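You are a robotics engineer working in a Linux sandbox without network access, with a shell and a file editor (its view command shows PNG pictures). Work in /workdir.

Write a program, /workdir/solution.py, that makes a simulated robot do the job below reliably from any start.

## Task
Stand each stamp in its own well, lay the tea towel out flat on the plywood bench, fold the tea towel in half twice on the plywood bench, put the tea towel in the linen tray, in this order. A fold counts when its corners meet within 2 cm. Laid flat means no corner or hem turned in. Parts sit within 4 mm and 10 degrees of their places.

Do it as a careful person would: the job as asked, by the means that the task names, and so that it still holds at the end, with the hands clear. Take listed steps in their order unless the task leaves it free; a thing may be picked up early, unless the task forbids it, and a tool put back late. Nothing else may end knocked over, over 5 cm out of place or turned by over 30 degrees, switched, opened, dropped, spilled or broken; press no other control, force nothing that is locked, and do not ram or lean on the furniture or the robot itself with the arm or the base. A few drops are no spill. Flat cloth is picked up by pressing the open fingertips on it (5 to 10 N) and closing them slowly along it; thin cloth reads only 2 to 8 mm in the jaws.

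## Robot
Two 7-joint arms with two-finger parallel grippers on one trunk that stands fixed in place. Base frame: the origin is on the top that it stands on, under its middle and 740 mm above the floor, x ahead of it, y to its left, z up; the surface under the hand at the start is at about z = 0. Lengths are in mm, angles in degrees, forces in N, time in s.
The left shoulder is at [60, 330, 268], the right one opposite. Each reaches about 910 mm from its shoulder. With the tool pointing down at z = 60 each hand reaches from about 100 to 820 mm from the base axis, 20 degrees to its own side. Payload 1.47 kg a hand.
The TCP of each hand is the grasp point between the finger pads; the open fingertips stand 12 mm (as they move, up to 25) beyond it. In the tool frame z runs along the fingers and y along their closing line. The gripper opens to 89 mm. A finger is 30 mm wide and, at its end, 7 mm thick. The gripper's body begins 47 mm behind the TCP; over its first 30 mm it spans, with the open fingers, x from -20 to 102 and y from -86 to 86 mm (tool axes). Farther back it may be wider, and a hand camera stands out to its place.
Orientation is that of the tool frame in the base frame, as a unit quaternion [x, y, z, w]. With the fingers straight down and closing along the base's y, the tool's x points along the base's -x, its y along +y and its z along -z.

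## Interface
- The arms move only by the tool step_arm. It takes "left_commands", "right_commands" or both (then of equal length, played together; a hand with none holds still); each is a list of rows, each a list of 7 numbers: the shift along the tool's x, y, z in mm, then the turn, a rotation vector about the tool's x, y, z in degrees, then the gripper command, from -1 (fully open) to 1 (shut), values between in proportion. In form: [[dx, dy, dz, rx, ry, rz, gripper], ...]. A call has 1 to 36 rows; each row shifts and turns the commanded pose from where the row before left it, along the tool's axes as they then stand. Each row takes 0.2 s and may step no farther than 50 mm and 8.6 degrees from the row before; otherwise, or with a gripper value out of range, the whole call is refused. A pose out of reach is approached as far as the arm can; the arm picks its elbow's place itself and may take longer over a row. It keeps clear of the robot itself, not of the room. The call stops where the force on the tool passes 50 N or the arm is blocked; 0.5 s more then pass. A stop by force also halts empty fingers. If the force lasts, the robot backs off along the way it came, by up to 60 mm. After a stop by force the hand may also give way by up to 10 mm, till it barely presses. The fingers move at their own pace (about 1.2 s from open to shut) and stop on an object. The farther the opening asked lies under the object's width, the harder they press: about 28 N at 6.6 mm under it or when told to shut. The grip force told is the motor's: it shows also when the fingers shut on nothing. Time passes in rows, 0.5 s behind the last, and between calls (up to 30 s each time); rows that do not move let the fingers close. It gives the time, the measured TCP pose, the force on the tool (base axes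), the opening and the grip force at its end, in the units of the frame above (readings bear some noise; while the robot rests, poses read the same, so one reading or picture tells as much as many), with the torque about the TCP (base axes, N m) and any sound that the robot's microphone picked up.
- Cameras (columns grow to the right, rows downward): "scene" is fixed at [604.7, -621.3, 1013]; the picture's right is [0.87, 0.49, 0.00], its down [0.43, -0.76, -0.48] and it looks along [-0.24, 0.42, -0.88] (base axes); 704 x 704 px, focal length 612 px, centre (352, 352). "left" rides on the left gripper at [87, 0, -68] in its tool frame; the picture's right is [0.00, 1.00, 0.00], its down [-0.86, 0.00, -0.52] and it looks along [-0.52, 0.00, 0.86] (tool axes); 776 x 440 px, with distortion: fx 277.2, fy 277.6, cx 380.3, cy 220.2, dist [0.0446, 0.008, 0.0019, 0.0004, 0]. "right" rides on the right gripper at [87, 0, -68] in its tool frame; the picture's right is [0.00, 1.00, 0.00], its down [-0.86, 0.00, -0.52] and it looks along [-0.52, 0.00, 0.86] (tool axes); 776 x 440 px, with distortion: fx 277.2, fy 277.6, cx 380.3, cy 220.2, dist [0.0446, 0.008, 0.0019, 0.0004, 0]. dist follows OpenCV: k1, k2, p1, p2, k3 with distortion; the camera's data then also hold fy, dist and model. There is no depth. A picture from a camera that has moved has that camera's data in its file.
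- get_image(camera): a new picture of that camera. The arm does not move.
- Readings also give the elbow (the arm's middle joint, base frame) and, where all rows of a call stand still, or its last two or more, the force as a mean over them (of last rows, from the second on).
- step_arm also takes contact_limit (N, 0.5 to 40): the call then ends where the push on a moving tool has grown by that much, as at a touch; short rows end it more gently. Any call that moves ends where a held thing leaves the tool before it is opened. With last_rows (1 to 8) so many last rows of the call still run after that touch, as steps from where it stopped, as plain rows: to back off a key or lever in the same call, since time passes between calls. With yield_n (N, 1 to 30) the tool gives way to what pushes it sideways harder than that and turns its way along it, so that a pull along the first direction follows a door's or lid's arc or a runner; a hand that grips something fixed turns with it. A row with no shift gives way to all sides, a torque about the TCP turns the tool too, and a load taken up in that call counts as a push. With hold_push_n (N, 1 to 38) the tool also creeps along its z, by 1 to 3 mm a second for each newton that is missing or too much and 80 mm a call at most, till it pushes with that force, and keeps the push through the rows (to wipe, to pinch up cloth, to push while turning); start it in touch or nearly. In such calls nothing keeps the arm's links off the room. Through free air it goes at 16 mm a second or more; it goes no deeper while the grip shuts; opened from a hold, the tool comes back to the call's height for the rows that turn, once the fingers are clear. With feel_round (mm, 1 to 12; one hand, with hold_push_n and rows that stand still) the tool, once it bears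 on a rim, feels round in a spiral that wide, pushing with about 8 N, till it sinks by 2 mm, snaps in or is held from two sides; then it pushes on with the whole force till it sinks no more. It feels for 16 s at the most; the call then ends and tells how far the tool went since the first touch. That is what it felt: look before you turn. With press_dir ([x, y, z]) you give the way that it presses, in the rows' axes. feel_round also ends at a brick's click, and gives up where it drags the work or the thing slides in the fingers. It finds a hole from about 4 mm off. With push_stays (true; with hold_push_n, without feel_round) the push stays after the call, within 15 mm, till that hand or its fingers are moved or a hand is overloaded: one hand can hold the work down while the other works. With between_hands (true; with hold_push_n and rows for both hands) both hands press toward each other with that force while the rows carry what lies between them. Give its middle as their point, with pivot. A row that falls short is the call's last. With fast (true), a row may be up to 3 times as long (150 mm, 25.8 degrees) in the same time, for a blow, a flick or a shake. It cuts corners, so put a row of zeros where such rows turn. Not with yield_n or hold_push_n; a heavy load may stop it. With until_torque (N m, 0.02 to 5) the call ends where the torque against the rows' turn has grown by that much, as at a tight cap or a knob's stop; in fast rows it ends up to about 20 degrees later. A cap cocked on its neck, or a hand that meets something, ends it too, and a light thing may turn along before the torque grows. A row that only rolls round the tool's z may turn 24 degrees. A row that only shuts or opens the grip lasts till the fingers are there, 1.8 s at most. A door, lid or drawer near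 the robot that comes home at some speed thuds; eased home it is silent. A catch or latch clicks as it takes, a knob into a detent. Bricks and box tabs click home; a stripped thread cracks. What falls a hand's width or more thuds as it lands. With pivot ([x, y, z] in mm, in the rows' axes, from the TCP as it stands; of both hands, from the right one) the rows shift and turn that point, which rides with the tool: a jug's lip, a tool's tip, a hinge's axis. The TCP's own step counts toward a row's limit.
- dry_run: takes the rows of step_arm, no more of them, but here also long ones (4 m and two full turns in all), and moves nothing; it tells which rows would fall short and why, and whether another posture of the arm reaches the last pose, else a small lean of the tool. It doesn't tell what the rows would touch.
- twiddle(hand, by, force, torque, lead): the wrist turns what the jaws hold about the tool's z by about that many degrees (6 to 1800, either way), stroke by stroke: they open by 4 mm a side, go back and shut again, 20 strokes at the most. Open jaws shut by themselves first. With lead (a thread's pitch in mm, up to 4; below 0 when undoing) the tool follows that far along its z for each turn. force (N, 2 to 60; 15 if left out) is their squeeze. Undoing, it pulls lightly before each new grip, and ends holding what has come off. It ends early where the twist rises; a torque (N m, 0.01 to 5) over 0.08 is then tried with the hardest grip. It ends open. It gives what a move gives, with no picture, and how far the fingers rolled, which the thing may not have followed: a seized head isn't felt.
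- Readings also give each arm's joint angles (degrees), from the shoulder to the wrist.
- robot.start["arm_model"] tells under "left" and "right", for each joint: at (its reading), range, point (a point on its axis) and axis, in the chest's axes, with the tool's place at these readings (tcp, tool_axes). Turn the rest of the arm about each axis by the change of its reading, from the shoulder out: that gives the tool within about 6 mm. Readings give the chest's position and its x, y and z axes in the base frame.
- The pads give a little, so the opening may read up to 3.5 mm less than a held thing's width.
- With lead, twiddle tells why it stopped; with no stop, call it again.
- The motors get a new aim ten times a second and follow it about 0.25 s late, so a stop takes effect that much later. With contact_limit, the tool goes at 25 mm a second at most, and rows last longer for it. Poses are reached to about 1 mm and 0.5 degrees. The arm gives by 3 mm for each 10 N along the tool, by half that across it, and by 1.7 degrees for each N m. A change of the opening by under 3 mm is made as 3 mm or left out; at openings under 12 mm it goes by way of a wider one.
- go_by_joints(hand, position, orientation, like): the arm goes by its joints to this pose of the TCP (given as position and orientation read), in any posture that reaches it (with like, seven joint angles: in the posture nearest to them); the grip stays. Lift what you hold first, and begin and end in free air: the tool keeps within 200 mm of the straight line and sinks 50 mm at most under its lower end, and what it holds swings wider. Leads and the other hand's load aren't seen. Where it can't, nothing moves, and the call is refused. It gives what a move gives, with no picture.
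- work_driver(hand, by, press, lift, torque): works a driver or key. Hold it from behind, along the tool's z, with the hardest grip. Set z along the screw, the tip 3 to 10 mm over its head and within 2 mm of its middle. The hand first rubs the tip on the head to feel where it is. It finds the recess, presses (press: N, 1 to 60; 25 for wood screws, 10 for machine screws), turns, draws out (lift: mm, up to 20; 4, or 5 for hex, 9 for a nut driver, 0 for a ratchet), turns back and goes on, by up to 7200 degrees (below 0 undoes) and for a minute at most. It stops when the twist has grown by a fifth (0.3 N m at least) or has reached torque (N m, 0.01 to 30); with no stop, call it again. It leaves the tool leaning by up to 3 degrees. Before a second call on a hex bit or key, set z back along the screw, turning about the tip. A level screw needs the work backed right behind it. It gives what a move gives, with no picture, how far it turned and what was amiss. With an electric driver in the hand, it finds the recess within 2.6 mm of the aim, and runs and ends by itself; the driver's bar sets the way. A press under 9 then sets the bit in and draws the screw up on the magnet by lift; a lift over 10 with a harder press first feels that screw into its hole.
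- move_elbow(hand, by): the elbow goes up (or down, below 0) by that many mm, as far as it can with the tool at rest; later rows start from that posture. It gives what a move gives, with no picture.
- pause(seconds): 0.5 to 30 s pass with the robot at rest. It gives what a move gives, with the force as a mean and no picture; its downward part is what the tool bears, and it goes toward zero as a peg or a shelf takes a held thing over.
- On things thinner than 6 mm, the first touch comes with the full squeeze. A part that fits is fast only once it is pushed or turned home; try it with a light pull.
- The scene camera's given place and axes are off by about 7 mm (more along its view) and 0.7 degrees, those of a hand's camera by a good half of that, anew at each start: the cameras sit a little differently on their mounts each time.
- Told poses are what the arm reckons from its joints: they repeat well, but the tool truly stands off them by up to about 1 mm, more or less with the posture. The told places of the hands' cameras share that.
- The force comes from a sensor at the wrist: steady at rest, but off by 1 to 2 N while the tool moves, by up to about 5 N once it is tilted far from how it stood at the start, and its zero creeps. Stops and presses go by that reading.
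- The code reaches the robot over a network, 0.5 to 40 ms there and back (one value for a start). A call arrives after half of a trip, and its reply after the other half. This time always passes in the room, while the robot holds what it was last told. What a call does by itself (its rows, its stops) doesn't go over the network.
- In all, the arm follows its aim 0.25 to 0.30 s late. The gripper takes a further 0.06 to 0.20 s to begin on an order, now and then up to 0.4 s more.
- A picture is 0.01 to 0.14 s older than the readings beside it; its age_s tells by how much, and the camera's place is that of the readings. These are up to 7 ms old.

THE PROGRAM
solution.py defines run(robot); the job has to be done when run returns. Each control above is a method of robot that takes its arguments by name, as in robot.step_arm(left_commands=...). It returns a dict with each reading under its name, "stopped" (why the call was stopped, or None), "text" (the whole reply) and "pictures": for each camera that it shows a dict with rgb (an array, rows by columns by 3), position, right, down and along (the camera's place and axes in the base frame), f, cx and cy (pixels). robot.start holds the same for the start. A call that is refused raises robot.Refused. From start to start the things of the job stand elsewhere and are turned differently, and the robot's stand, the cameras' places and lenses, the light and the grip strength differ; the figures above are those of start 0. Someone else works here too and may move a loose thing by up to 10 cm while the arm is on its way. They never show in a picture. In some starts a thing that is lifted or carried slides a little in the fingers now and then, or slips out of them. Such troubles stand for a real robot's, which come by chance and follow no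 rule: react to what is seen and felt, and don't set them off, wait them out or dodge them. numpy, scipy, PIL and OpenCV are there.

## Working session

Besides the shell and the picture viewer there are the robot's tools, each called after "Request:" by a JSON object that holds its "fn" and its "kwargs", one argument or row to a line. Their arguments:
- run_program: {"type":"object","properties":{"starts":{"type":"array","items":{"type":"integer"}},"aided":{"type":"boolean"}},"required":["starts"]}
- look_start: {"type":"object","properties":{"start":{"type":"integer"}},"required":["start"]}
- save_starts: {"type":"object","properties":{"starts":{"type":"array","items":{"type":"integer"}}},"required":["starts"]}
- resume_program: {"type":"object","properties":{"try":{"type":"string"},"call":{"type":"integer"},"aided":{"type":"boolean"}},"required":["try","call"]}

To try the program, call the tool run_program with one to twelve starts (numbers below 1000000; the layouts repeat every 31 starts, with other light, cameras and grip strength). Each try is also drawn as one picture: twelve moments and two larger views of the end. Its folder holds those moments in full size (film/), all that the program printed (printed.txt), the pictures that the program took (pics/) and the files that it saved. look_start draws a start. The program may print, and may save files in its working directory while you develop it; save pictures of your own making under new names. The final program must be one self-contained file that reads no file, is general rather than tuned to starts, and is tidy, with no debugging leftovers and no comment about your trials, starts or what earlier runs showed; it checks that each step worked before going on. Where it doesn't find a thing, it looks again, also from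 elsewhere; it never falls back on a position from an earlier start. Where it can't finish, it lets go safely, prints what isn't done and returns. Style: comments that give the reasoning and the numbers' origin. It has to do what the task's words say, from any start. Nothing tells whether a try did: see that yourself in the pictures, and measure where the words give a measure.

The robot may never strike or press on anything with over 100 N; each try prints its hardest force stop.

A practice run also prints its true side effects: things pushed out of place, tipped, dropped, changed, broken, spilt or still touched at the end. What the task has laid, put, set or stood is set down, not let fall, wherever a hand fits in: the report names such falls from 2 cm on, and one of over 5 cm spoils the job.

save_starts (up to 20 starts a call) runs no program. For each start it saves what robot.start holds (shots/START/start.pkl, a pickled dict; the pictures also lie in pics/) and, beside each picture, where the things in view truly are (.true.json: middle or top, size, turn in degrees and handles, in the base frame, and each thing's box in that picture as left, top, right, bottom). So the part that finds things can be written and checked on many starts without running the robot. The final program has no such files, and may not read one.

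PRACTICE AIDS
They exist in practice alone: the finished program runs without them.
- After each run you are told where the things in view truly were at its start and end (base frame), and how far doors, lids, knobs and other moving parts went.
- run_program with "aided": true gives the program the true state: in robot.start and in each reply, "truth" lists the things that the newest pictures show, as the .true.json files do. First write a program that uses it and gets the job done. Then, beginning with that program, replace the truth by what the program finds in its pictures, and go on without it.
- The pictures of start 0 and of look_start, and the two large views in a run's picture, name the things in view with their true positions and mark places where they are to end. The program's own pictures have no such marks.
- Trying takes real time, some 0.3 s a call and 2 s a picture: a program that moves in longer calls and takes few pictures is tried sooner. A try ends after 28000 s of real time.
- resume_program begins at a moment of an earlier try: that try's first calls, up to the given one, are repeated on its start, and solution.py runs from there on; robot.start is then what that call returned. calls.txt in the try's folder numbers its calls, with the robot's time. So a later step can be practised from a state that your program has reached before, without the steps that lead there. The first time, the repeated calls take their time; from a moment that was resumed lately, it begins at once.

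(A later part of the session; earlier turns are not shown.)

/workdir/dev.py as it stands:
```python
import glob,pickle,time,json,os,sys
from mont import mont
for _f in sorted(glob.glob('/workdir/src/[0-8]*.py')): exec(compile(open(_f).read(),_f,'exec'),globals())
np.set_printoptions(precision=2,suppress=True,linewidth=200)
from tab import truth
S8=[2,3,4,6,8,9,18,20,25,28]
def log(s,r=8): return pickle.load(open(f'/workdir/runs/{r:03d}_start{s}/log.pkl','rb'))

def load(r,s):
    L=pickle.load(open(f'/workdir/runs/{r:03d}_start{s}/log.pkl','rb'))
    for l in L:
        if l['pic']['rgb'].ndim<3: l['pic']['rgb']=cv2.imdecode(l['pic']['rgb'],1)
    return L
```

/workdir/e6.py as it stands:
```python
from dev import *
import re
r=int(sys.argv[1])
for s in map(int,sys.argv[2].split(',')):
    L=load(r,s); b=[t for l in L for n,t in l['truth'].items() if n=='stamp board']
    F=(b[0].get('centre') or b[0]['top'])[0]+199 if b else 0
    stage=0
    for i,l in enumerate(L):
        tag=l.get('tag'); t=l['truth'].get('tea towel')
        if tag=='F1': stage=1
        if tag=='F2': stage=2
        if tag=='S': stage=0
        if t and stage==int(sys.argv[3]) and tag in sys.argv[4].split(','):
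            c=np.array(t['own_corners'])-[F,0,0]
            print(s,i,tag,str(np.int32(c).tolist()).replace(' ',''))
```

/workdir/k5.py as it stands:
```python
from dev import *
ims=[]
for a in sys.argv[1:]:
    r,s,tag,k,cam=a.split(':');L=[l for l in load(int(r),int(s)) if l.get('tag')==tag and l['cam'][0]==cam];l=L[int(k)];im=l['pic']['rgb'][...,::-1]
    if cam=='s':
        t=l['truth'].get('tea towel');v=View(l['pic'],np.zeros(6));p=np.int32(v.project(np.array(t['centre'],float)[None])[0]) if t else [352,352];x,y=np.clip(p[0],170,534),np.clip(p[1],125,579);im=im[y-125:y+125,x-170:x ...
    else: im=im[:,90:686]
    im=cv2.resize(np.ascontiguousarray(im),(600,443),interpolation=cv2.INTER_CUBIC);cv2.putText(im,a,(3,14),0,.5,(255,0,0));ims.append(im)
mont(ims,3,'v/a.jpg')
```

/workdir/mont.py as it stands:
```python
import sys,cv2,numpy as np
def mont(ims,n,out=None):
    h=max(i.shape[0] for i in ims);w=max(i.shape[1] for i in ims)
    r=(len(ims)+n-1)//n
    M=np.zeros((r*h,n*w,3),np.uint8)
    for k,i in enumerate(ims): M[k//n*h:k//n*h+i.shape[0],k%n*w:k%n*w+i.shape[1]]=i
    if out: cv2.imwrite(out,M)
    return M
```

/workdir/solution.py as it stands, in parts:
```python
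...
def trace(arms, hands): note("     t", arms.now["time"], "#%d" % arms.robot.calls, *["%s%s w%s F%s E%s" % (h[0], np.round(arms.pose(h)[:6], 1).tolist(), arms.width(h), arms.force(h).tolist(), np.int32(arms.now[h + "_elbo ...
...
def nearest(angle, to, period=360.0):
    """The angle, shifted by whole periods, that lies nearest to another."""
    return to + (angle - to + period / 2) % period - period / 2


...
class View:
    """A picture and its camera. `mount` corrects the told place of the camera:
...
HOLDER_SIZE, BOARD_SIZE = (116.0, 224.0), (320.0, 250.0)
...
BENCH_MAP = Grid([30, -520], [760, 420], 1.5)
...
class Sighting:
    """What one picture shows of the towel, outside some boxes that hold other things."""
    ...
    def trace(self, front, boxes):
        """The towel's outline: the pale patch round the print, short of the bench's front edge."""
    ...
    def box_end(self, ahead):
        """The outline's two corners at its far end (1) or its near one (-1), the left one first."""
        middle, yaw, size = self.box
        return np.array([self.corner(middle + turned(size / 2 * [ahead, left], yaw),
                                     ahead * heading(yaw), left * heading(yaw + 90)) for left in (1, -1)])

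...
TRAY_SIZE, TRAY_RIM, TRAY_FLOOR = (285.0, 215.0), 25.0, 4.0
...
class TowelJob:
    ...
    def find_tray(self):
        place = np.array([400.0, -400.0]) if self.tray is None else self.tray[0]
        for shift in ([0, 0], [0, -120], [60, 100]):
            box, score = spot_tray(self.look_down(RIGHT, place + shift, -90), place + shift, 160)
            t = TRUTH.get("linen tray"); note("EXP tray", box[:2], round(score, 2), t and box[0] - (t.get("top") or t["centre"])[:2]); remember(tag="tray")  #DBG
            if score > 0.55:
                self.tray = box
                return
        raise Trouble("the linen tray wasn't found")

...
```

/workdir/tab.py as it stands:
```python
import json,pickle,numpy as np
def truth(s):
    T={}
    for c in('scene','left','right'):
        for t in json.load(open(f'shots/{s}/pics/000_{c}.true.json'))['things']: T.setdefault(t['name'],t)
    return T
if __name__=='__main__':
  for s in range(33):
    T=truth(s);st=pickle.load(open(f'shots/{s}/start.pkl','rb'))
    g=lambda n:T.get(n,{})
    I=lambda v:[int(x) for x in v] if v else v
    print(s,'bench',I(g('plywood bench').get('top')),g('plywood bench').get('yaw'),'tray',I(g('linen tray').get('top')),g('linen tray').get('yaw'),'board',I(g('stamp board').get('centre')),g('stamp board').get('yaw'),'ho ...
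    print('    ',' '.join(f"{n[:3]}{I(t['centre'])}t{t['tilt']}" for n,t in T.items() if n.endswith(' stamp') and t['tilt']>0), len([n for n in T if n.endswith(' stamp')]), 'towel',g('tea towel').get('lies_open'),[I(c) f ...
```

View /workdir/v/a.jpg

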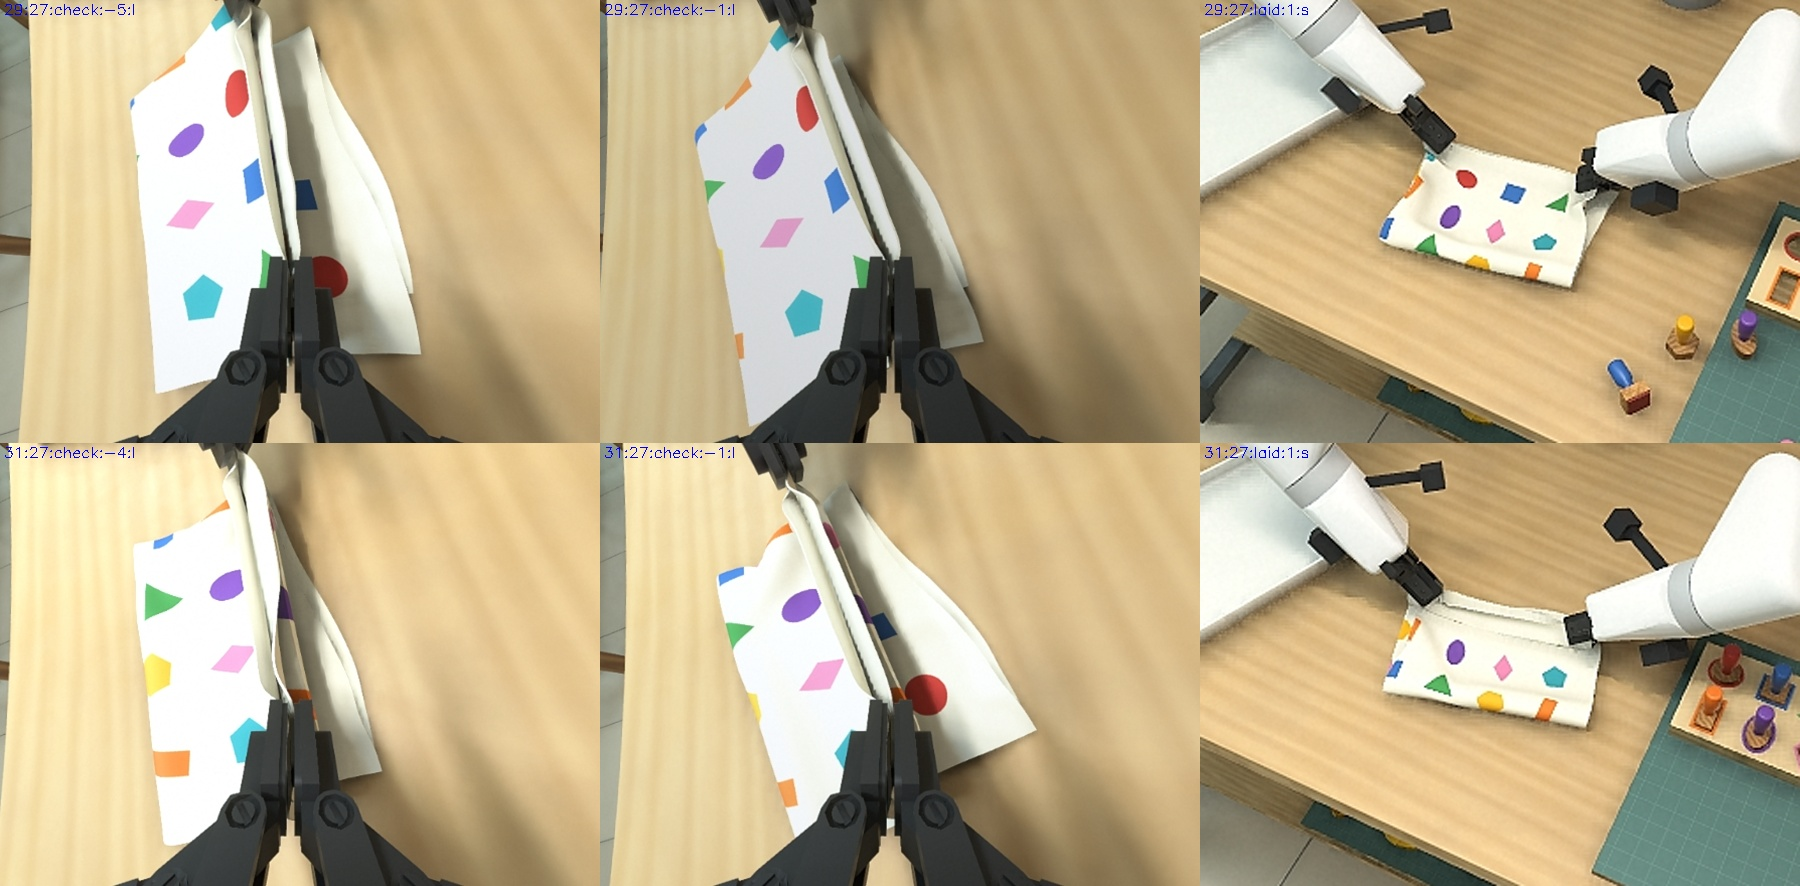

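```bash
cd /workdir; f(){ awk '/# ---- by corners/,/# ---- after a mishap/' $1; awk '/def take_end/,/def hang/' $1; awk '/^def corner_pose/,/^def share_out/' $1; }; f runs/029_start0/solution.py > /tmp/a; f runs/031_start6/solution.py > /tmp/b; diff /tmp/a /tmp/b | cut -c1-200; python3 k5.py 29:27:held:-2:s 29:27:apex:-5:l 29:2:apex:-2:l 31:27:held:-1:s 31:27:apex:-4:l 31:10:apex:-2:l
```

```text
9c9
<     def take_corners(self, x, sides, bite):
---
>     def take_corners(self, front, sides, bite):
11c11,12
<         The lower finger, from 46 mm down, scoops up a corner that droops; the upper one shuts on it."""
---
>         A corner that droops hangs 11 mm from the bench's face, so the lower finger passes at 5 mm, with the hand
>         turned to keep its body clear. From 46 mm down it scoops the corner up, and the upper one shuts on it."""
13,14c14,15
<             return {hand: [opened(corner_pose(hand, [x, y + SIDE[hand] * out], z, 55), opening)
<                            for out, z, opening in stations] for hand, y in zip(SIDE, sides)}
---
>             return {hand: [opened(corner_pose(hand, [front + ahead, y + SIDE[hand] * out], z, 55, turn=-SIDE[hand] * turn),
>                                   opening) for ahead, out, z, turn, opening in stations] for hand, y in zip(SIDE, sides)}
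16,17c17,22
<         self.arms.go(through((20, 45, 75)), 30.0)
<         if self.arms.move(through((20, -46, 75)), 12.0, contact_limit=6):
---
>         for near in (20, 24, 28):
>             self.arms.go(through((near + 4, 20, 45, 8, 75)), 30.0)
>             if not self.arms.move(through((near, 20, 10, 8, 75), (near, 20, -46, 8, 75)), 12.0, contact_limit=6):
>                 break
>             say("EXP met", near, self.arms.now["stopped"], self.tips(), self.arms.tip(LEFT)[2])  #DBG
>         else:
19,20c24,26
<         self.arms.go(through((-bite, -46, 75)), 8.0)
<         self.arms.move(through((-bite, -12, 45), (-bite, -2, 22), (-bite, 0, 12), (-bite, 0, 0)), 4.0)
---
>         self.arms.go(through((near, -bite, -46, 8, 75)), 8.0)
>         self.arms.move(through((near + 1, -bite, -12, 7, 45), (near + 3, -bite, -2, 3, 22),
>                                (near + 5, -bite, 0, 0, 12), (near + 5, -bite, 0, 0, 0)), 4.0)
43a50,51
>         for hand in SIDE:
>             self.arms.raise_elbow(hand)
59c67
<         self.cloth.slide(points, yaw, opening, layers, [[*motion.point(middle) - middle, motion.yaw]], marks)
---
>         self.cloth.slide(points, yaw, opening, layers, [[*motion.point(middle) - middle, motion.yaw, 0]], marks)
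70c78
<         self.cloth.take_corners(self.front + JAWS_OUT, ends[:, 1], BITE[layers])
---
>         self.cloth.take_corners(self.front, ends[:, 1], BITE[layers])
```

View /workdir/v/a.jpg

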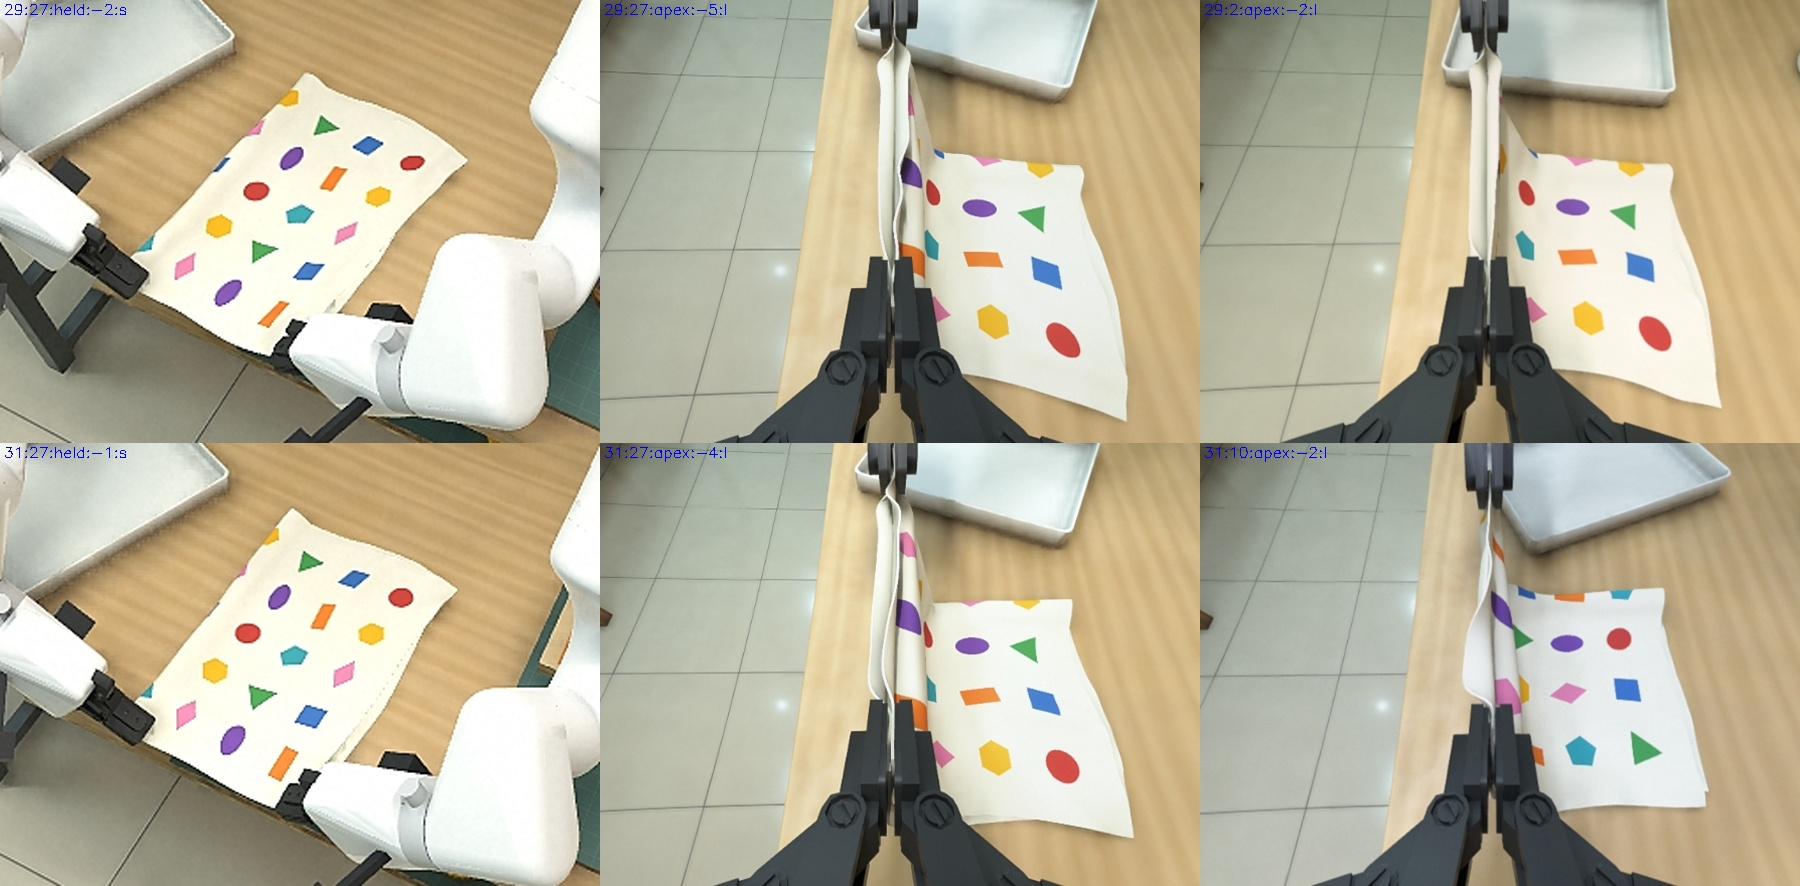

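```bash
cd /workdir; echo 031; python3 e6.py 31 6,12,18,3,7,10,22,27,4,11 1 out,held | head -30; echo 029; python3 e6.py 29 0,1,12,2,20,27,3,7 1 out,held | head -20; echo 028; python3 - <<'E'
from dev import *
for s in (0,1,5,30,31,32,18,22):
    L=load(28,s); b=[t for l in L for n,t in l['truth'].items() if n=='stamp board']; F=(b[0].get('centre') or b[0]['top'])[0]+199
    k=[i for i,l in enumerate(L) if l.get('tag')=='F1'][0]; done=set()
    for i,l in enumerate(L[k:],k):
        if l.get('tag') in('out','held') and l['tag'] not in done:
            done.add(l['tag']); t=l['truth']['tea towel']; c=np.array(t['own_corners'])-[F,0,0]; print(s,l['tag'],str(np.int32(c[c[:,0]>-100]).tolist()).replace(' ',''), 'box',np.int32(np.sort(np.array(t['corners'])[:,0]-F)[2:]))
E
grep -h "EXP face" runs/028_start{0,1,5,30,31,32}/notes.txt | grep -v "\[\]" | awk '$4>2.2' | head -20
```

```text
031
6 83 out [[23,-11,-23],[5,-24,-32],[-264,-49,1],[-264,-51,4]]
6 84 held [[45,-23,2],[1,-42,-49],[-248,-37,1],[-245,-38,5]]
12 65 out [[15,-8,-27],[12,-19,-30],[-264,-54,1],[-265,-57,3]]
12 66 held [[16,-9,9],[-10,-39,-41],[-259,-52,1],[-259,-56,3]]
18 69 out [[16,56,-24],[14,47,-26],[-271,16,1],[-272,15,3]]
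18 70 held [[18,36,-41],[-3,21,-45],[-260,18,1],[-260,16,3]]
18 76 out [[19,72,-22],[13,59,-28],[-272,38,1],[-272,36,3]]
18 77 held [[39,61,14],[11,45,2],[-269,39,1],[-268,37,3]]
3 69 out [[14,-38,-22],[12,-45,-22],[-272,-69,1],[-263,-85,4]]
3 70 held [[25,-44,21],[27,-60,10],[-271,-69,1],[-259,-85,4]]
7 72 out [[22,-60,-27],[12,-75,-38],[-260,-98,1],[-264,-103,10]]
7 73 held [[27,-58,7],[2,-90,-48],[-255,-97,1],[-259,-103,10]]
10 81 out [[7,-60,-29],[13,-67,-27],[-264,-93,1],[-269,-104,3]]
10 82 held [[4,-78,-47],[15,-93,-45],[-253,-95,1],[-258,-106,3]]
10 88 out [[5,-45,-28],[15,-56,-27],[-269,-47,1],[-275,-57,3]]
10 89 held [[6,-54,12],[28,-69,2],[-264,-45,1],[-270,-55,3]]
22 88 out [[-273,48,1],[-277,41,2],[22,63,-18],[17,55,-26]]
22 89 held [[-267,53,1],[-269,47,2],[38,52,3],[-3,41,-35]]
27 72 out [[-275,126,1],[-277,118,1],[19,108,-23],[20,101,-21]]
27 73 held [[-275,126,1],[-277,119,1],[30,100,17],[33,95,15]]
4 94 out [[4,-15,-30],[13,-19,-28],[-264,-50,10],[-270,-58,1]]
4 95 held [[-2,-32,-41],[11,-45,-41],[-257,-50,10],[-263,-59,1]]
4 101 out [[2,1,-27],[9,-10,-28],[-268,4,10],[-276,-4,1]]
4 102 held [[6,-5,13],[17,-17,5],[-263,7,10],[-271,-1,1]]
11 76 out [[37,-28,9],[16,-30,-29],[-263,-49,1],[-265,-54,3]]
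11 77 held [[44,-36,-2],[1,-52,-44],[-259,-48,1],[-261,-52,3]]
11 83 out [[26,12,-30],[10,0,-39],[-263,3,1],[-264,-2,3]]
11 84 held [[28,-3,18],[18,-16,9],[-262,3,1],[-264,-1,3]]
029
0 41 out [[18,-4,-55],[1,-40,-62],[-236,-13,1],[-234,-12,2]]
0 42 held [[2,-13,-13],[5,-35,-63],[-236,-13,1],[-234,-11,3]]
0 48 out [[21,19,-14],[11,-16,-31],[-270,-25,1],[-268,-23,2]]
0 49 held [[39,2,11],[8,-45,-45],[-263,-23,1],[-261,-21,3]]
1 42 out [[-270,77,1],[-275,69,1],[19,59,-26],[22,47,-25]]
1 43 held [[-269,81,1],[-275,69,1],[30,51,16],[36,44,12]]
12 49 out [[24,-44,-20],[13,-71,-30],[-268,-50,1],[-272,-64,2]]
12 50 held [[34,-51,21],[14,-80,-38],[-266,-51,1],[-269,-63,2]]
2 35 out [[-271,31,1],[-276,7,1],[26,-6,-18],[23,-11,-14]]
2 36 held [[-271,30,1],[-276,7,1],[30,-9,17],[28,-13,16]]
20 36 out [[-277,-17,5],[-276,-31,1],[24,-40,-19],[20,-55,-16]]
20 37 held [[-277,-17,5],[-275,-31,1],[30,-46,15],[30,-53,12]]
27 45 out [[-268,61,1],[-277,33,1],[27,23,-14],[26,9,-13]]
27 46 held [[-268,61,1],[-277,33,1],[30,18,17],[30,8,11]]
3 33 out [[14,-81,-28],[14,-107,-27],[-273,-89,1],[-267,-91,3]]
3 34 held [[17,-97,12],[21,-114,-30],[-272,-90,1],[-266,-93,3]]
7 35 out [[22,-84,-22],[11,-108,-31],[-266,-87,1],[-269,-100,10]]
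7 36 held [[28,-82,26],[23,-127,-4],[-261,-95,1],[-263,-107,9]]
028
0 out [[19,53,-8],[21,53,-6]] box [21 24]
0 held [[21,48,14],[24,47,14]] box [23 24]
1 out [[21,93,-8],[23,97,-8]] box [23 25]
1 held [[22,92,13],[27,93,15]] box [23 27]
5 out [[23,54,-3],[21,42,-13]] box [23 25]
5 held [[23,49,17],[26,36,8]] box [19 23]
30 out [[14,7,-5],[21,6,-7]] box [19 21]
30 held [[13,3,17],[22,1,17]] box [22 24]
31 out [[16,48,-11],[20,52,-5]] box [20 25]
31 held [[21,43,16],[24,46,19]] box [22 24]
32 out [[23,90,-2],[22,84,-11]] box [23 28]
32 held [[20,91,18],[24,79,9]] box [20 29]
18 out [[18,-153,-9],[20,-151,-3]] box [20 20]
18 held [[19,-148,17],[20,-146,17]] box [19 22]
22 out [[25,-139,-7],[21,-128,-14]] box [25 29]
22 held [[17,-146,25],[27,-123,9]] box [17 27]
EXP face l 2.9 [[-1,0,-20],[2,1,-19]]
EXP face l 2.3 [[-4,-2,-22],[1,0,-24]]
EXP face l 3.3 [[11,3,-11],[-17,-6,-13],[-1,4,-9],[-4,4,-23]]
EXP face l 2.4 [[3,0,-21]]
EXP face l 2.4 [[-2,-1,-27],[1,-1,-11]]
EXP face r 2.3 [[5,0,-21]]
EXP face r 2.3 [[6,0,-18]]
EXP face l 2.6 [[-8,1,-23],[1,2,-21]]
EXP face l 4.3 [[10,3,-14],[-13,1,-18],[-3,3,-16],[-9,2,-25]]
EXP face l 2.7 [[-3,3,-19],[0,3,-24]]
EXP face l 4.0 [[5,1,-17],[7,0,-18],[19,-8,20],[-6,0,2]]
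EXP face l 2.3 [[-3,-1,-30],[1,-1,-15]]
EXP face l 3.7 [[-5,3,-22],[-12,3,-19],[6,5,-21],[-7,4,-20]]
```

```bash
cd /workdir; grep -n -A8 "def box_corner" runs/028_start0/solution.py; grep -h "EXP outerr" runs/028_start*/notes.txt | head -8; python3 - <<'E'
from dev import *
ims=[]
for r,s,k in ((31,18,0),(31,4,0),(31,10,-1),(31,11,0),(31,27,0),(29,2,0),(29,20,0),(29,27,0),(29,1,0)):
    L=load(r,s); b=[t for l in L for n,t in l['truth'].items() if n=='stamp board']; bc=np.array((b[0].get('centre') or b[0]['top'])[:2]);F=bc[0]+199
    idx=[i for i,l in enumerate(L) if l.get('tag')=='F2' and l['cam']=='left']
    outs=[i for i,l in enumerate(L) if l.get('tag')=='out' and i>idx[0]]
    i=max(j for j in idx if not outs or j<outs[0]); l=L[i]
    tr=[t for q in L[:i] for n,t in q['truth'].items() if n=='linen tray'][-1]
    boxes=[(bc,0.0,BOARD_SIZE)];tray=(np.array((tr.get('top') or tr['centre'])[:2]),nearest(tr['yaw']+90,0,180),TRAY_SIZE)
    seen=Sighting(View(l['pic'],l['mount']),boxes,4).trace(F,boxes+[tray]); c=seen.box_end(1); own=np.array(l['truth']['tea towel']['own_corners'])
    print(r,s,'box',np.int32(seen.box[2]),round(seen.box[1]),'ends',np.int32(c).tolist(),'true',np.int32(own).tolist())
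    im=np.uint8(seen.image)[...,::-1].copy(); P=lambda p:tuple(np.int32((p-BENCH_MAP.low)/BENCH_MAP.step*3)[::-1].tolist())
    im=cv2.resize(im,None,fx=3,fy=3,interpolation=cv2.INTER_CUBIC)
    m=cv2.resize(seen.cloth,None,fx=3,fy=3)>0.5; im[m^(cv2.erode(np.uint8(m),np.ones((3,3)))>0)]=(0,160,0)
    for p in c: cv2.circle(im,P(p),5,(0,0,255),2)
    for p in own: cv2.circle(im,P(p[:2]),2,(255,0,0),-1)
    x,y=P(seen.box[0]); im=im[max(y-290,0):y+290,max(x-290,0):x+290]; im=cv2.resize(im,(520,520)); cv2.putText(im,'%d/%d'%(r,s),(3,14),0,.5,(255,0,0)); ims.append(im)
mont(ims,3,'v/a.jpg')
E
```

```text
1454:    def box_corner(self, ahead, left):
1455-        """A corner of the outline, by the signs of its side."""
1456-        middle, yaw, size = self.box
1457-        return self.corner(middle + turned(size / 2 * [ahead, left], yaw),
1458-                           ahead * heading(yaw), left * heading(yaw + 90))
1459-
1460-    def patch(self, column, row):
1461-        """The sheet through the shapes round a cell, if they lie smooth; else None."""
1462-        cells = (np.abs(CELLS - [column, row]).max(1) <= 1) & (self.shares > 0.6)
EXP outerr [[-1,-2],[-1,-2],[-3,-1],[-3,-2]]
EXP outerr [[0,0],[0,0],[-3,0],[-1,1]]
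EXP outerr [[-6,-3],[-5,-2],[-1,-2],[-2,-2]]
EXP outerr [[-2,1],[1,0],[1,-1],[2,-1]]
EXP outerr [[-5,0],[-5,-1],[-5,-2],[-3,-2]]
EXP outerr [[-1,-1],[-1,-1],[-2,-2],[-1,-2]]
EXP outerr [[0,-2],[1,-2],[0,-1],[0,-1]]
EXP outerr [[-3,-3],[-2,-2],[-1,-5],[-1,-6]]
31 18 box [221 168] 1 ends [[481, 44], [508, -130]] true [[521, 44, 4], [509, 32, 19], [525, 8, 1], [522, 2, 3]]
31 4 box [225 166] 5 ends [[569, -21], [580, -162]] true [[604, -47, 25], [587, -39, 19], [602, -37, 4], [593, -33, 1]]
31 10 box [230 161] 5 ends [[543, -71], [577, -223]] true [[558, -89, 20], [540, -82, 12], [550, -80, 1], [539, -78, 1]]
31 11 box [232 167] 3 ends [[620, -48], [607, -191]] true [[616, -39, 12], [597, -41, 19], [601, -54, 1], [597, -52, 2]]
31 27 box [155 235] 12 ends [[486, 144], [523, -35]] true [[338, 123, 2], [341, 115, 1], [342, 123, 22], [338, 115, 10]]
29 2 box [222 160] 1 ends [[573, -24], [577, -174]] true [[574, -21, 1], [549, -20, 1], [564, -30, 4], [559, -28, 4]]
29 20 box [221 171] 2 ends [[616, -68], [600, -225]] true [[618, -69, 3], [597, -69, 1], [611, -68, 8], [601, -68, 9]]
29 27 box [226 162] 0 ends [[623, -12], [622, -155]] true [[624, -9, 1], [593, -3, 1], [611, -10, 4], [601, -5, 4]]
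29 1 box [220 168] 1 ends [[628, 26], [625, -121]] true [[627, 30, 2], [603, 31, 1], [618, 28, 7], [610, 34, 5]]
```

View /workdir/v/a.jpg

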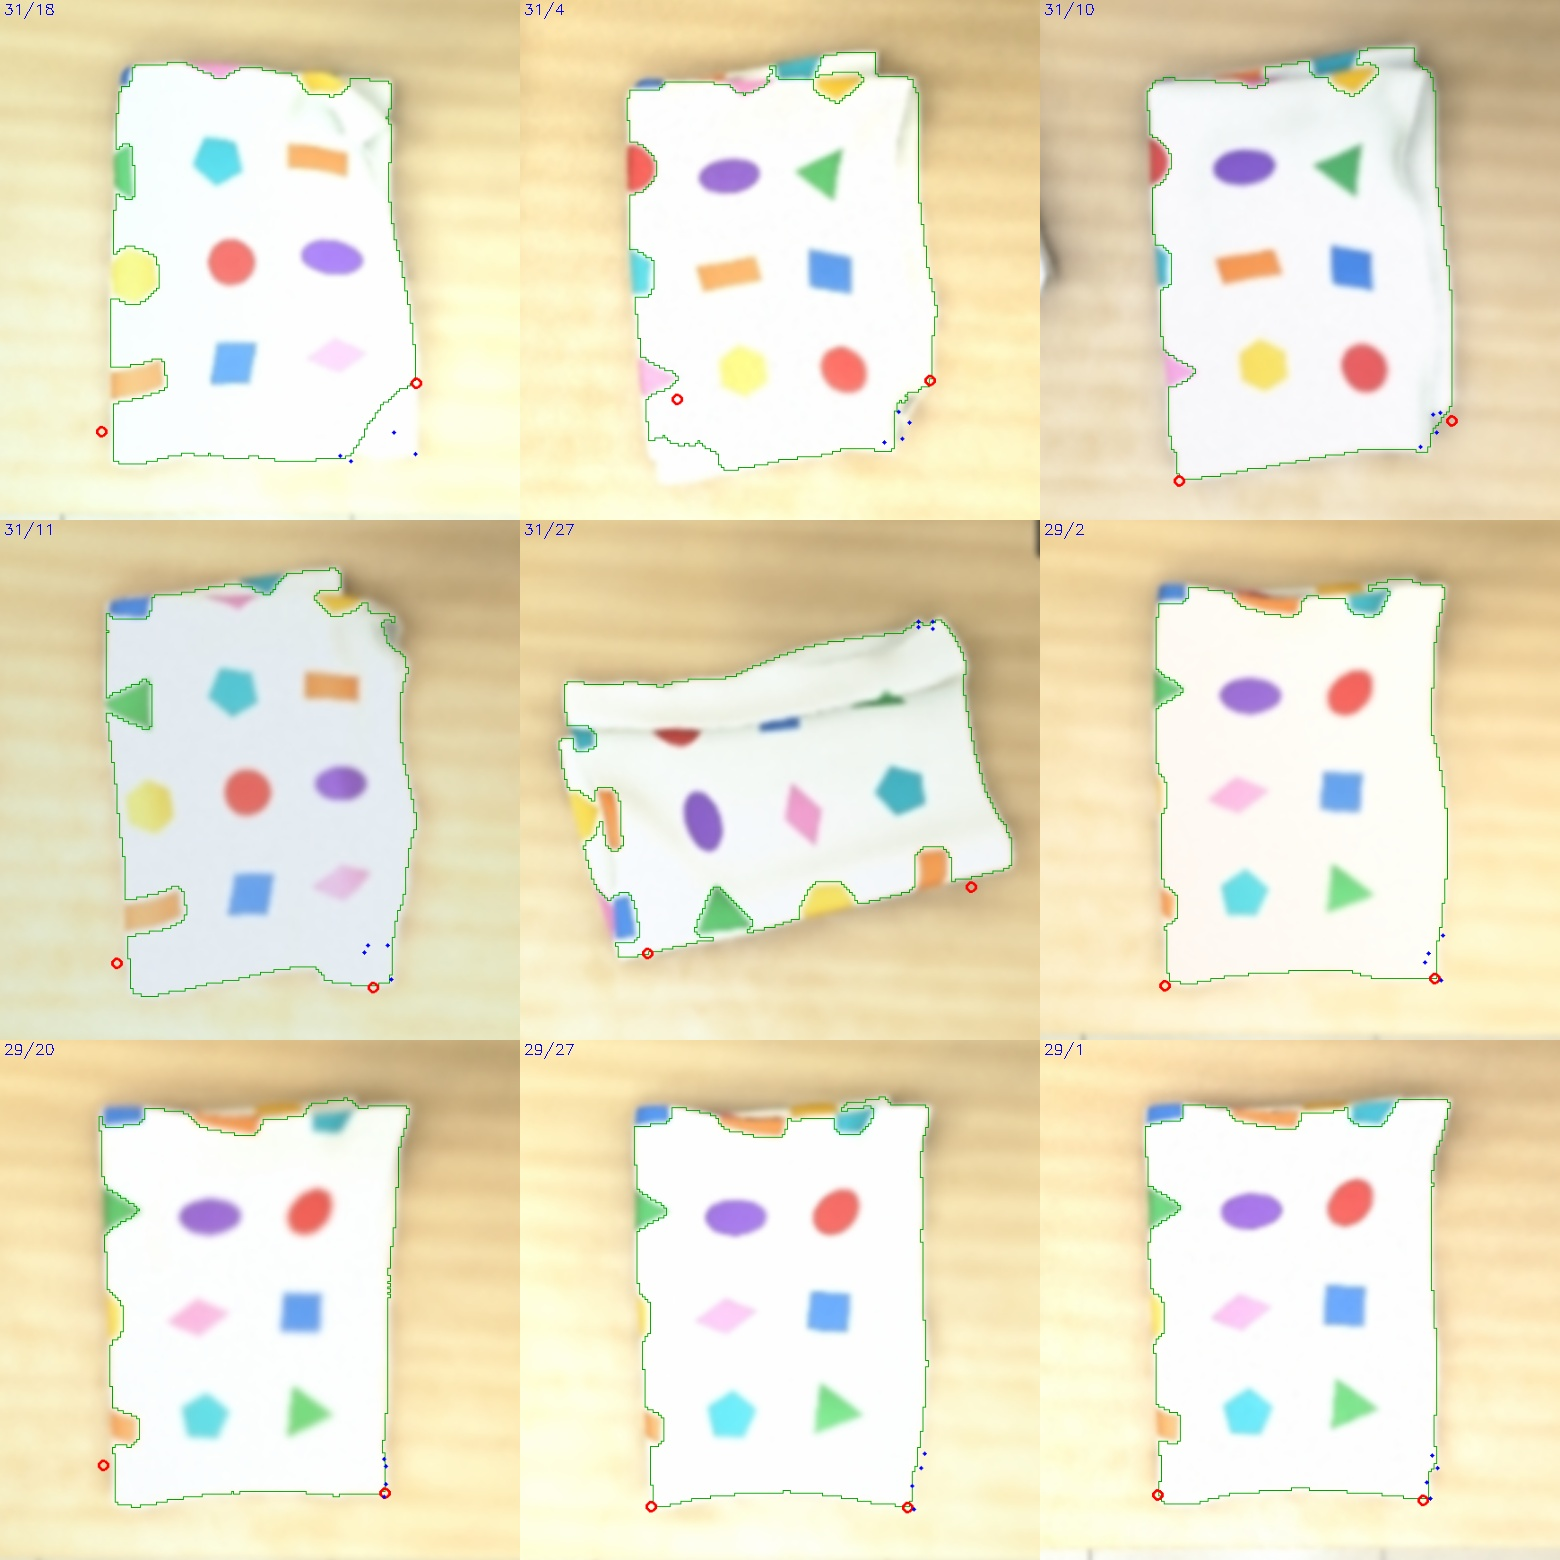

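```bash
cd /workdir; grep -B14 -A2 "TROUBLE 2" runs/031_start18/notes.txt | head -24 | cut -c1-330; python3 - <<'E'
from dev import *
for s in range(31):
    t=truth(s); b=t['stamp board']['centre']; tr=t['linen tray']; p=(tr.get('top') or tr['centre'])
    print(s,'F',int(b[0]+199),'by',int(b[1]),'tray',int(p[0]),int(p[1]),int(nearest(tr['yaw']+90,0,180)),end=' | ' if s%3<2 else '\n')
E
cat fake.py | head -70
```

```text
     t 893.2 #464 l[579.5, 62.9, 86.3, -188.0, 0.0, 55.0] w74.8 F[0.8, 0.7, 2.0] E[270, 301, 477] r[579.6, -141.0, 86.2, -172.0, 0.1, -55.0] w75.9 F[-1.3, 0.1, 0.1] E[267, -367, 478] 
     t 897.4 #465 l[575.6, 62.7, -4.6, -188.0, 0.0, 55.0] w74.8 F[0.7, 0.8, 1.8] E[306, 297, 430] r[575.6, -141.1, -4.8, -172.0, -0.0, -54.9] w75.9 F[-1.2, 0.0, 0.4] E[306, -372, 429] 
     t 899.6 #466 l[575.5, 12.6, -4.7, -188.0, 0.0, 54.9] w74.8 F[0.8, 0.8, 2.0] E[307, 275, 424] r[575.6, -91.0, -4.8, -172.0, -0.0, -54.9] w75.9 F[-1.6, 0.2, 0.1] E[311, -354, 425] 
     t 903.1 #467 l[581.5, 38.1, 14.9, -180.0, -0.1, 55.2] w4.4 F[0.4, -4.4, 5.8] E[294, 288, 447] r[581.4, -116.7, 14.1, -180.0, 0.0, -55.1] w11.3 F[-0.8, 4.0, 0.8] E[294, -366, 447] 
     t 903.9 #468 l[581.5, 37.3, 15.6, -180.0, -0.1, 55.3] w4.4 F[0.3, -4.3, 6.2] E[293, 288, 448] r[581.4, -116.2, 14.1, -180.1, 0.0, -55.1] w11.3 F[-0.8, 4.0, 1.0] E[294, -366, 447] 
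     pic 95 scene
  TRUTH held (0.25, 33.0, [[565, 5, -16], [619, 20, 11], [587, -11, -59], [598, -15, -44]])
EXP jaws l 4.4 [[-16,-8,20],[37,6,-8],[6,-34,58],[17,-19,52]]
EXP jaws r 11.3 []
EXP hold [4.4, 11.3]
     t 911.9 #470 l[247.0, -245.7, 266.7, -210.2, 27.8, 47.8] w3.2 F[1.3, -3.7, 2.1] E[101, 264, 556] r[267.4, -393.5, 267.0, -133.8, 27.8, -47.9] w10.8 F[-1.7, 5.0, -0.4] E[52, -322, 566] 
     t 913.5 #471 l[205.9, -304.7, 266.2, -207.9, 24.1, 50.0] w3.2 F[2.3, -5.6, 2.3] E[127, 229, 540] r[221.1, -461.2, 266.5, -132.8, 23.4, -50.9] w10.8 F[-2.1, 7.0, -0.6] E[68, -348, 565] 
     short time: 913.5 left_position: [205.9, -304.7, 266.2] left_orientation: [0.839, -0.299, 0.084, 0.447] left_force: [2.3, -5.6, 2.3] left_torque: [0.02, -0.04, 0.03] left_gripper_width: 3.2 left_gripper_for
     t 914.3 #472 l[202.0, -308.2, 266.2, -207.2, 23.7, 50.4] w3.2 F[2.2, -4.5, 2.5] E[128, 228, 539] r[221.8, -463.5, 266.9, -132.6, 23.3, -50.4] w10.8 F[-2.5, 6.3, -0.8] E[68, -348, 565] 
TROUBLE 2 the left arm fell short 914.3
     pic 96 scene
  TRUTH trouble (0.12, 284.0, [[193, -323, 229], [231, -333, 268], [245, -345, 225], [240, -348, 230]])
     t 918.9 #474 l[195.1, -309.2, 367.8, -269.8, 50.7, -7.9] w3.2 F[1.3, -3.8, 2.6] E[83, 258, 556] r[208.6, -464.9, 368.1, -90.1, 50.7, 8.1] w10.8 F[-2.0, 4.0, -1.1] E[-26, -294, 551] 
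     t 923.6 #475 l[386.4, 36.3, 368.2, -269.8, 50.6, -7.9] w3.2 F[0.9, -3.0, 2.6] E[-7, 425, 541] r[399.6, -119.3, 367.6, -90.2, 50.6, 8.1] w10.8 F[-2.0, 2.9, -0.5] E[-57, -244, 528] 
     t 926.4 #476 l[320.0, 36.6, 192.6, -254.8, 49.0, 11.6] w3.2 F[1.4, -3.9, 2.3] E[33, 423, 550] r[333.0, -119.4, 191.8, -105.2, 48.9, -11.7] w10.8 F[-2.1, 4.6, -0.8] E[-44, -251, 536] 
     t 928.8 #477 l[260.2, 36.5, 51.3, -254.8, 49.1, 11.6] w3.2 F[1.3, -4.0, 3.3] E[94, 307, 562] r[273.2, -119.5, 50.6, -105.4, 48.9, -11.7] w10.8 F[-2.0, 4.6, -0.5] E[63, -291, 563] 
     t 931.0 #478 l[260.8, 36.3, 52.0, -254.9, 49.3, 11.5] w40.5 F[0.9, 0.4, 1.6] E[96, 307, 562] r[273.1, -119.3, 50.3, -105.4, 48.9, -11.7] w40.0 F[-1.3, 0.0, 0.5] E[63, -291, 563] 
     t 933.4 #479 l[260.6, 70.7, 150.0, -254.8, 49.1, 11.5] w40.5 F[0.9, 0.6, 1.7] E[-1, 458, 528] r[273.1, -153.5, 148.7, -105.4, 48.9, -11.6] w40.0 F[-1.4, -0.1, 0.1] E[-86, -251, 515] 
     elbow left 100 [-1.9, 458.0, 528.8] [-16.0, 438.0, 534.9] [-0.2  1.4 -0.4  0.  -0.6  0.2  0. ] 934.5
0 F 605 by 305 tray 386 -426 21 | 1 F 655 by 355 tray 459 -359 25 | 2 F 605 by 305 tray 420 -326 -9
3 F 605 by 205 tray 370 -462 -9 | 4 F 655 by 255 tray 439 -366 -4 | 5 F 605 by 305 tray 386 -414 -12
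6 F 555 by 255 tray 335 -369 -6 | 7 F 655 by 205 tray 483 -491 5 | 8 F 655 by 255 tray 418 -377 -23
9 F 655 by 255 tray 469 -347 8 | 10 F 605 by 205 tray 375 -453 23 | 11 F 655 by 255 tray 411 -422 12
12 F 555 by 255 tray 301 -426 27 | 13 F 655 by 255 tray 428 -390 14 | 14 F 655 by 305 tray 456 -316 4
15 F 655 by 255 tray 441 -463 16 | 16 F 655 by 255 tray 458 -445 14 | 17 F 655 by 205 tray 437 -484 -1
18 F 555 by 355 tray 315 -377 11 | 19 F 605 by 305 tray 395 -401 22 | 20 F 655 by 255 tray 418 -323 -15
21 F 655 by 255 tray 416 -408 -12 | 22 F 655 by 355 tray 410 -373 -10 | 23 F 605 by 205 tray 358 -465 2
24 F 655 by 255 tray 419 -474 31 | 25 F 605 by 205 tray 397 -365 -9 | 26 F 605 by 305 tray 357 -434 7
27 F 655 by 355 tray 445 -329 -24 | 28 F 605 by 255 tray 372 -340 25 | 29 F 605 by 305 tray 408 -337 23
30 F 655 by 305 tray 447 -416 11 | # fake.py: run the experiment's later phases against a kinematic dummy, to catch plain errors
import sys,types,numpy as np
src=open('/workdir/solution.py').read();G={};exec(compile(src,'solution.py','exec'),G)
from dev import load,truth
from ik import Arm
globals().update({k:v for k,v in G.items() if k[0]!='_' and k!='load'})
class A(G['Arms']):
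    def __init__(s):
        s.poses={h:PARKED[h].copy() for h in PARKED};s.mount={h:np.zeros(6) for h in PARKED};s.now={'stopped':None,'time':0};s.rowsn=0
        s.robot=types.SimpleNamespace(get_image=lambda camera:LOG.append({}));s.k={h:Arm(h) for h in PARKED}
        for h in PARKED:
            t,R=s.k[h].fk(s.k[h].q)[:2];p0=pose_of(t,R,easy_yaw(h,t)+s.k[h].q[6]*SIDE[h],89)
            for u in np.linspace(0,1,40): p=p0+(PARKED[h]-p0)*u;s.k[h].go(p[:3],tool_axes(p))
    def width(s,h): return 4.0
    def step(s,paths,**o):
        bad={}
        for h,p in paths.items():
            for q in p:
                e=s.k[h].go(q[:3],tool_axes(q));el=s.k[h].elbow
                if h==LEFT and el[1]>385: print('   WALL',X.get('name'),np.int32(q[:6]).tolist(),np.int32(el).tolist()) if '-w' in sys.argv else 0
                if e[0]>2 or e[1]>1.5 or el[0]<-100: bad[h]=(np.int32(changed(q,back=-TIP)[:6]).tolist(),np.int32(e).tolist(),np.int32(s.k[h].q).tolist(),np.int32(el).tolist())
            s.poses[h]=np.array(p[-1]);s.rowsn+=len(p)/len(paths)+2.5/len(paths)
        if '-v' in sys.argv: print(X.get('name'),*[(h[0],np.int32(s.tip(h)).tolist(),np.int32(s.poses[h][3:]).tolist(),np.int32(s.k[h].q).tolist(),np.int32(s.k[h].elbow).tolist()) for h in paths])
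        if bad: print('   BAD',X.get('name'),bad)
    def raise_elbow(s,h):
        here=s.pose(h);reach=(here[:3]-WRIST*tool_axes(here)[:,2])[:2]-SHOULDER[h];s.k[h].go(here[:3],tool_axes(here))
        e=s.k[h].elbow[:2]-SHOULDER[h];a=turned(e,-bearing(reach))[1]
        if abs(a)>50 or h==LEFT and min(a,e[1])>18: s.k[h].raise_elbow();s.rowsn+=5
    def wound(s,h): return abs(s.k[h].q[2])>55
    def unwind(s,h,aim):
        easy,sign=easy_yaw(h,aim),SIDE[h];s.k[h].q=np.array([-sign*(easy+180),-10,0,120,0,70,sign*(aim[3]-easy)],float);s.k[h].go(aim[:3],tool_axes(aim),40);s.poses[h]=changed(aim,opening=s.poses[h][6])
        if '-v' in sys.argv: print('UNWOUND',h,np.int32(s.k[h].q))
```

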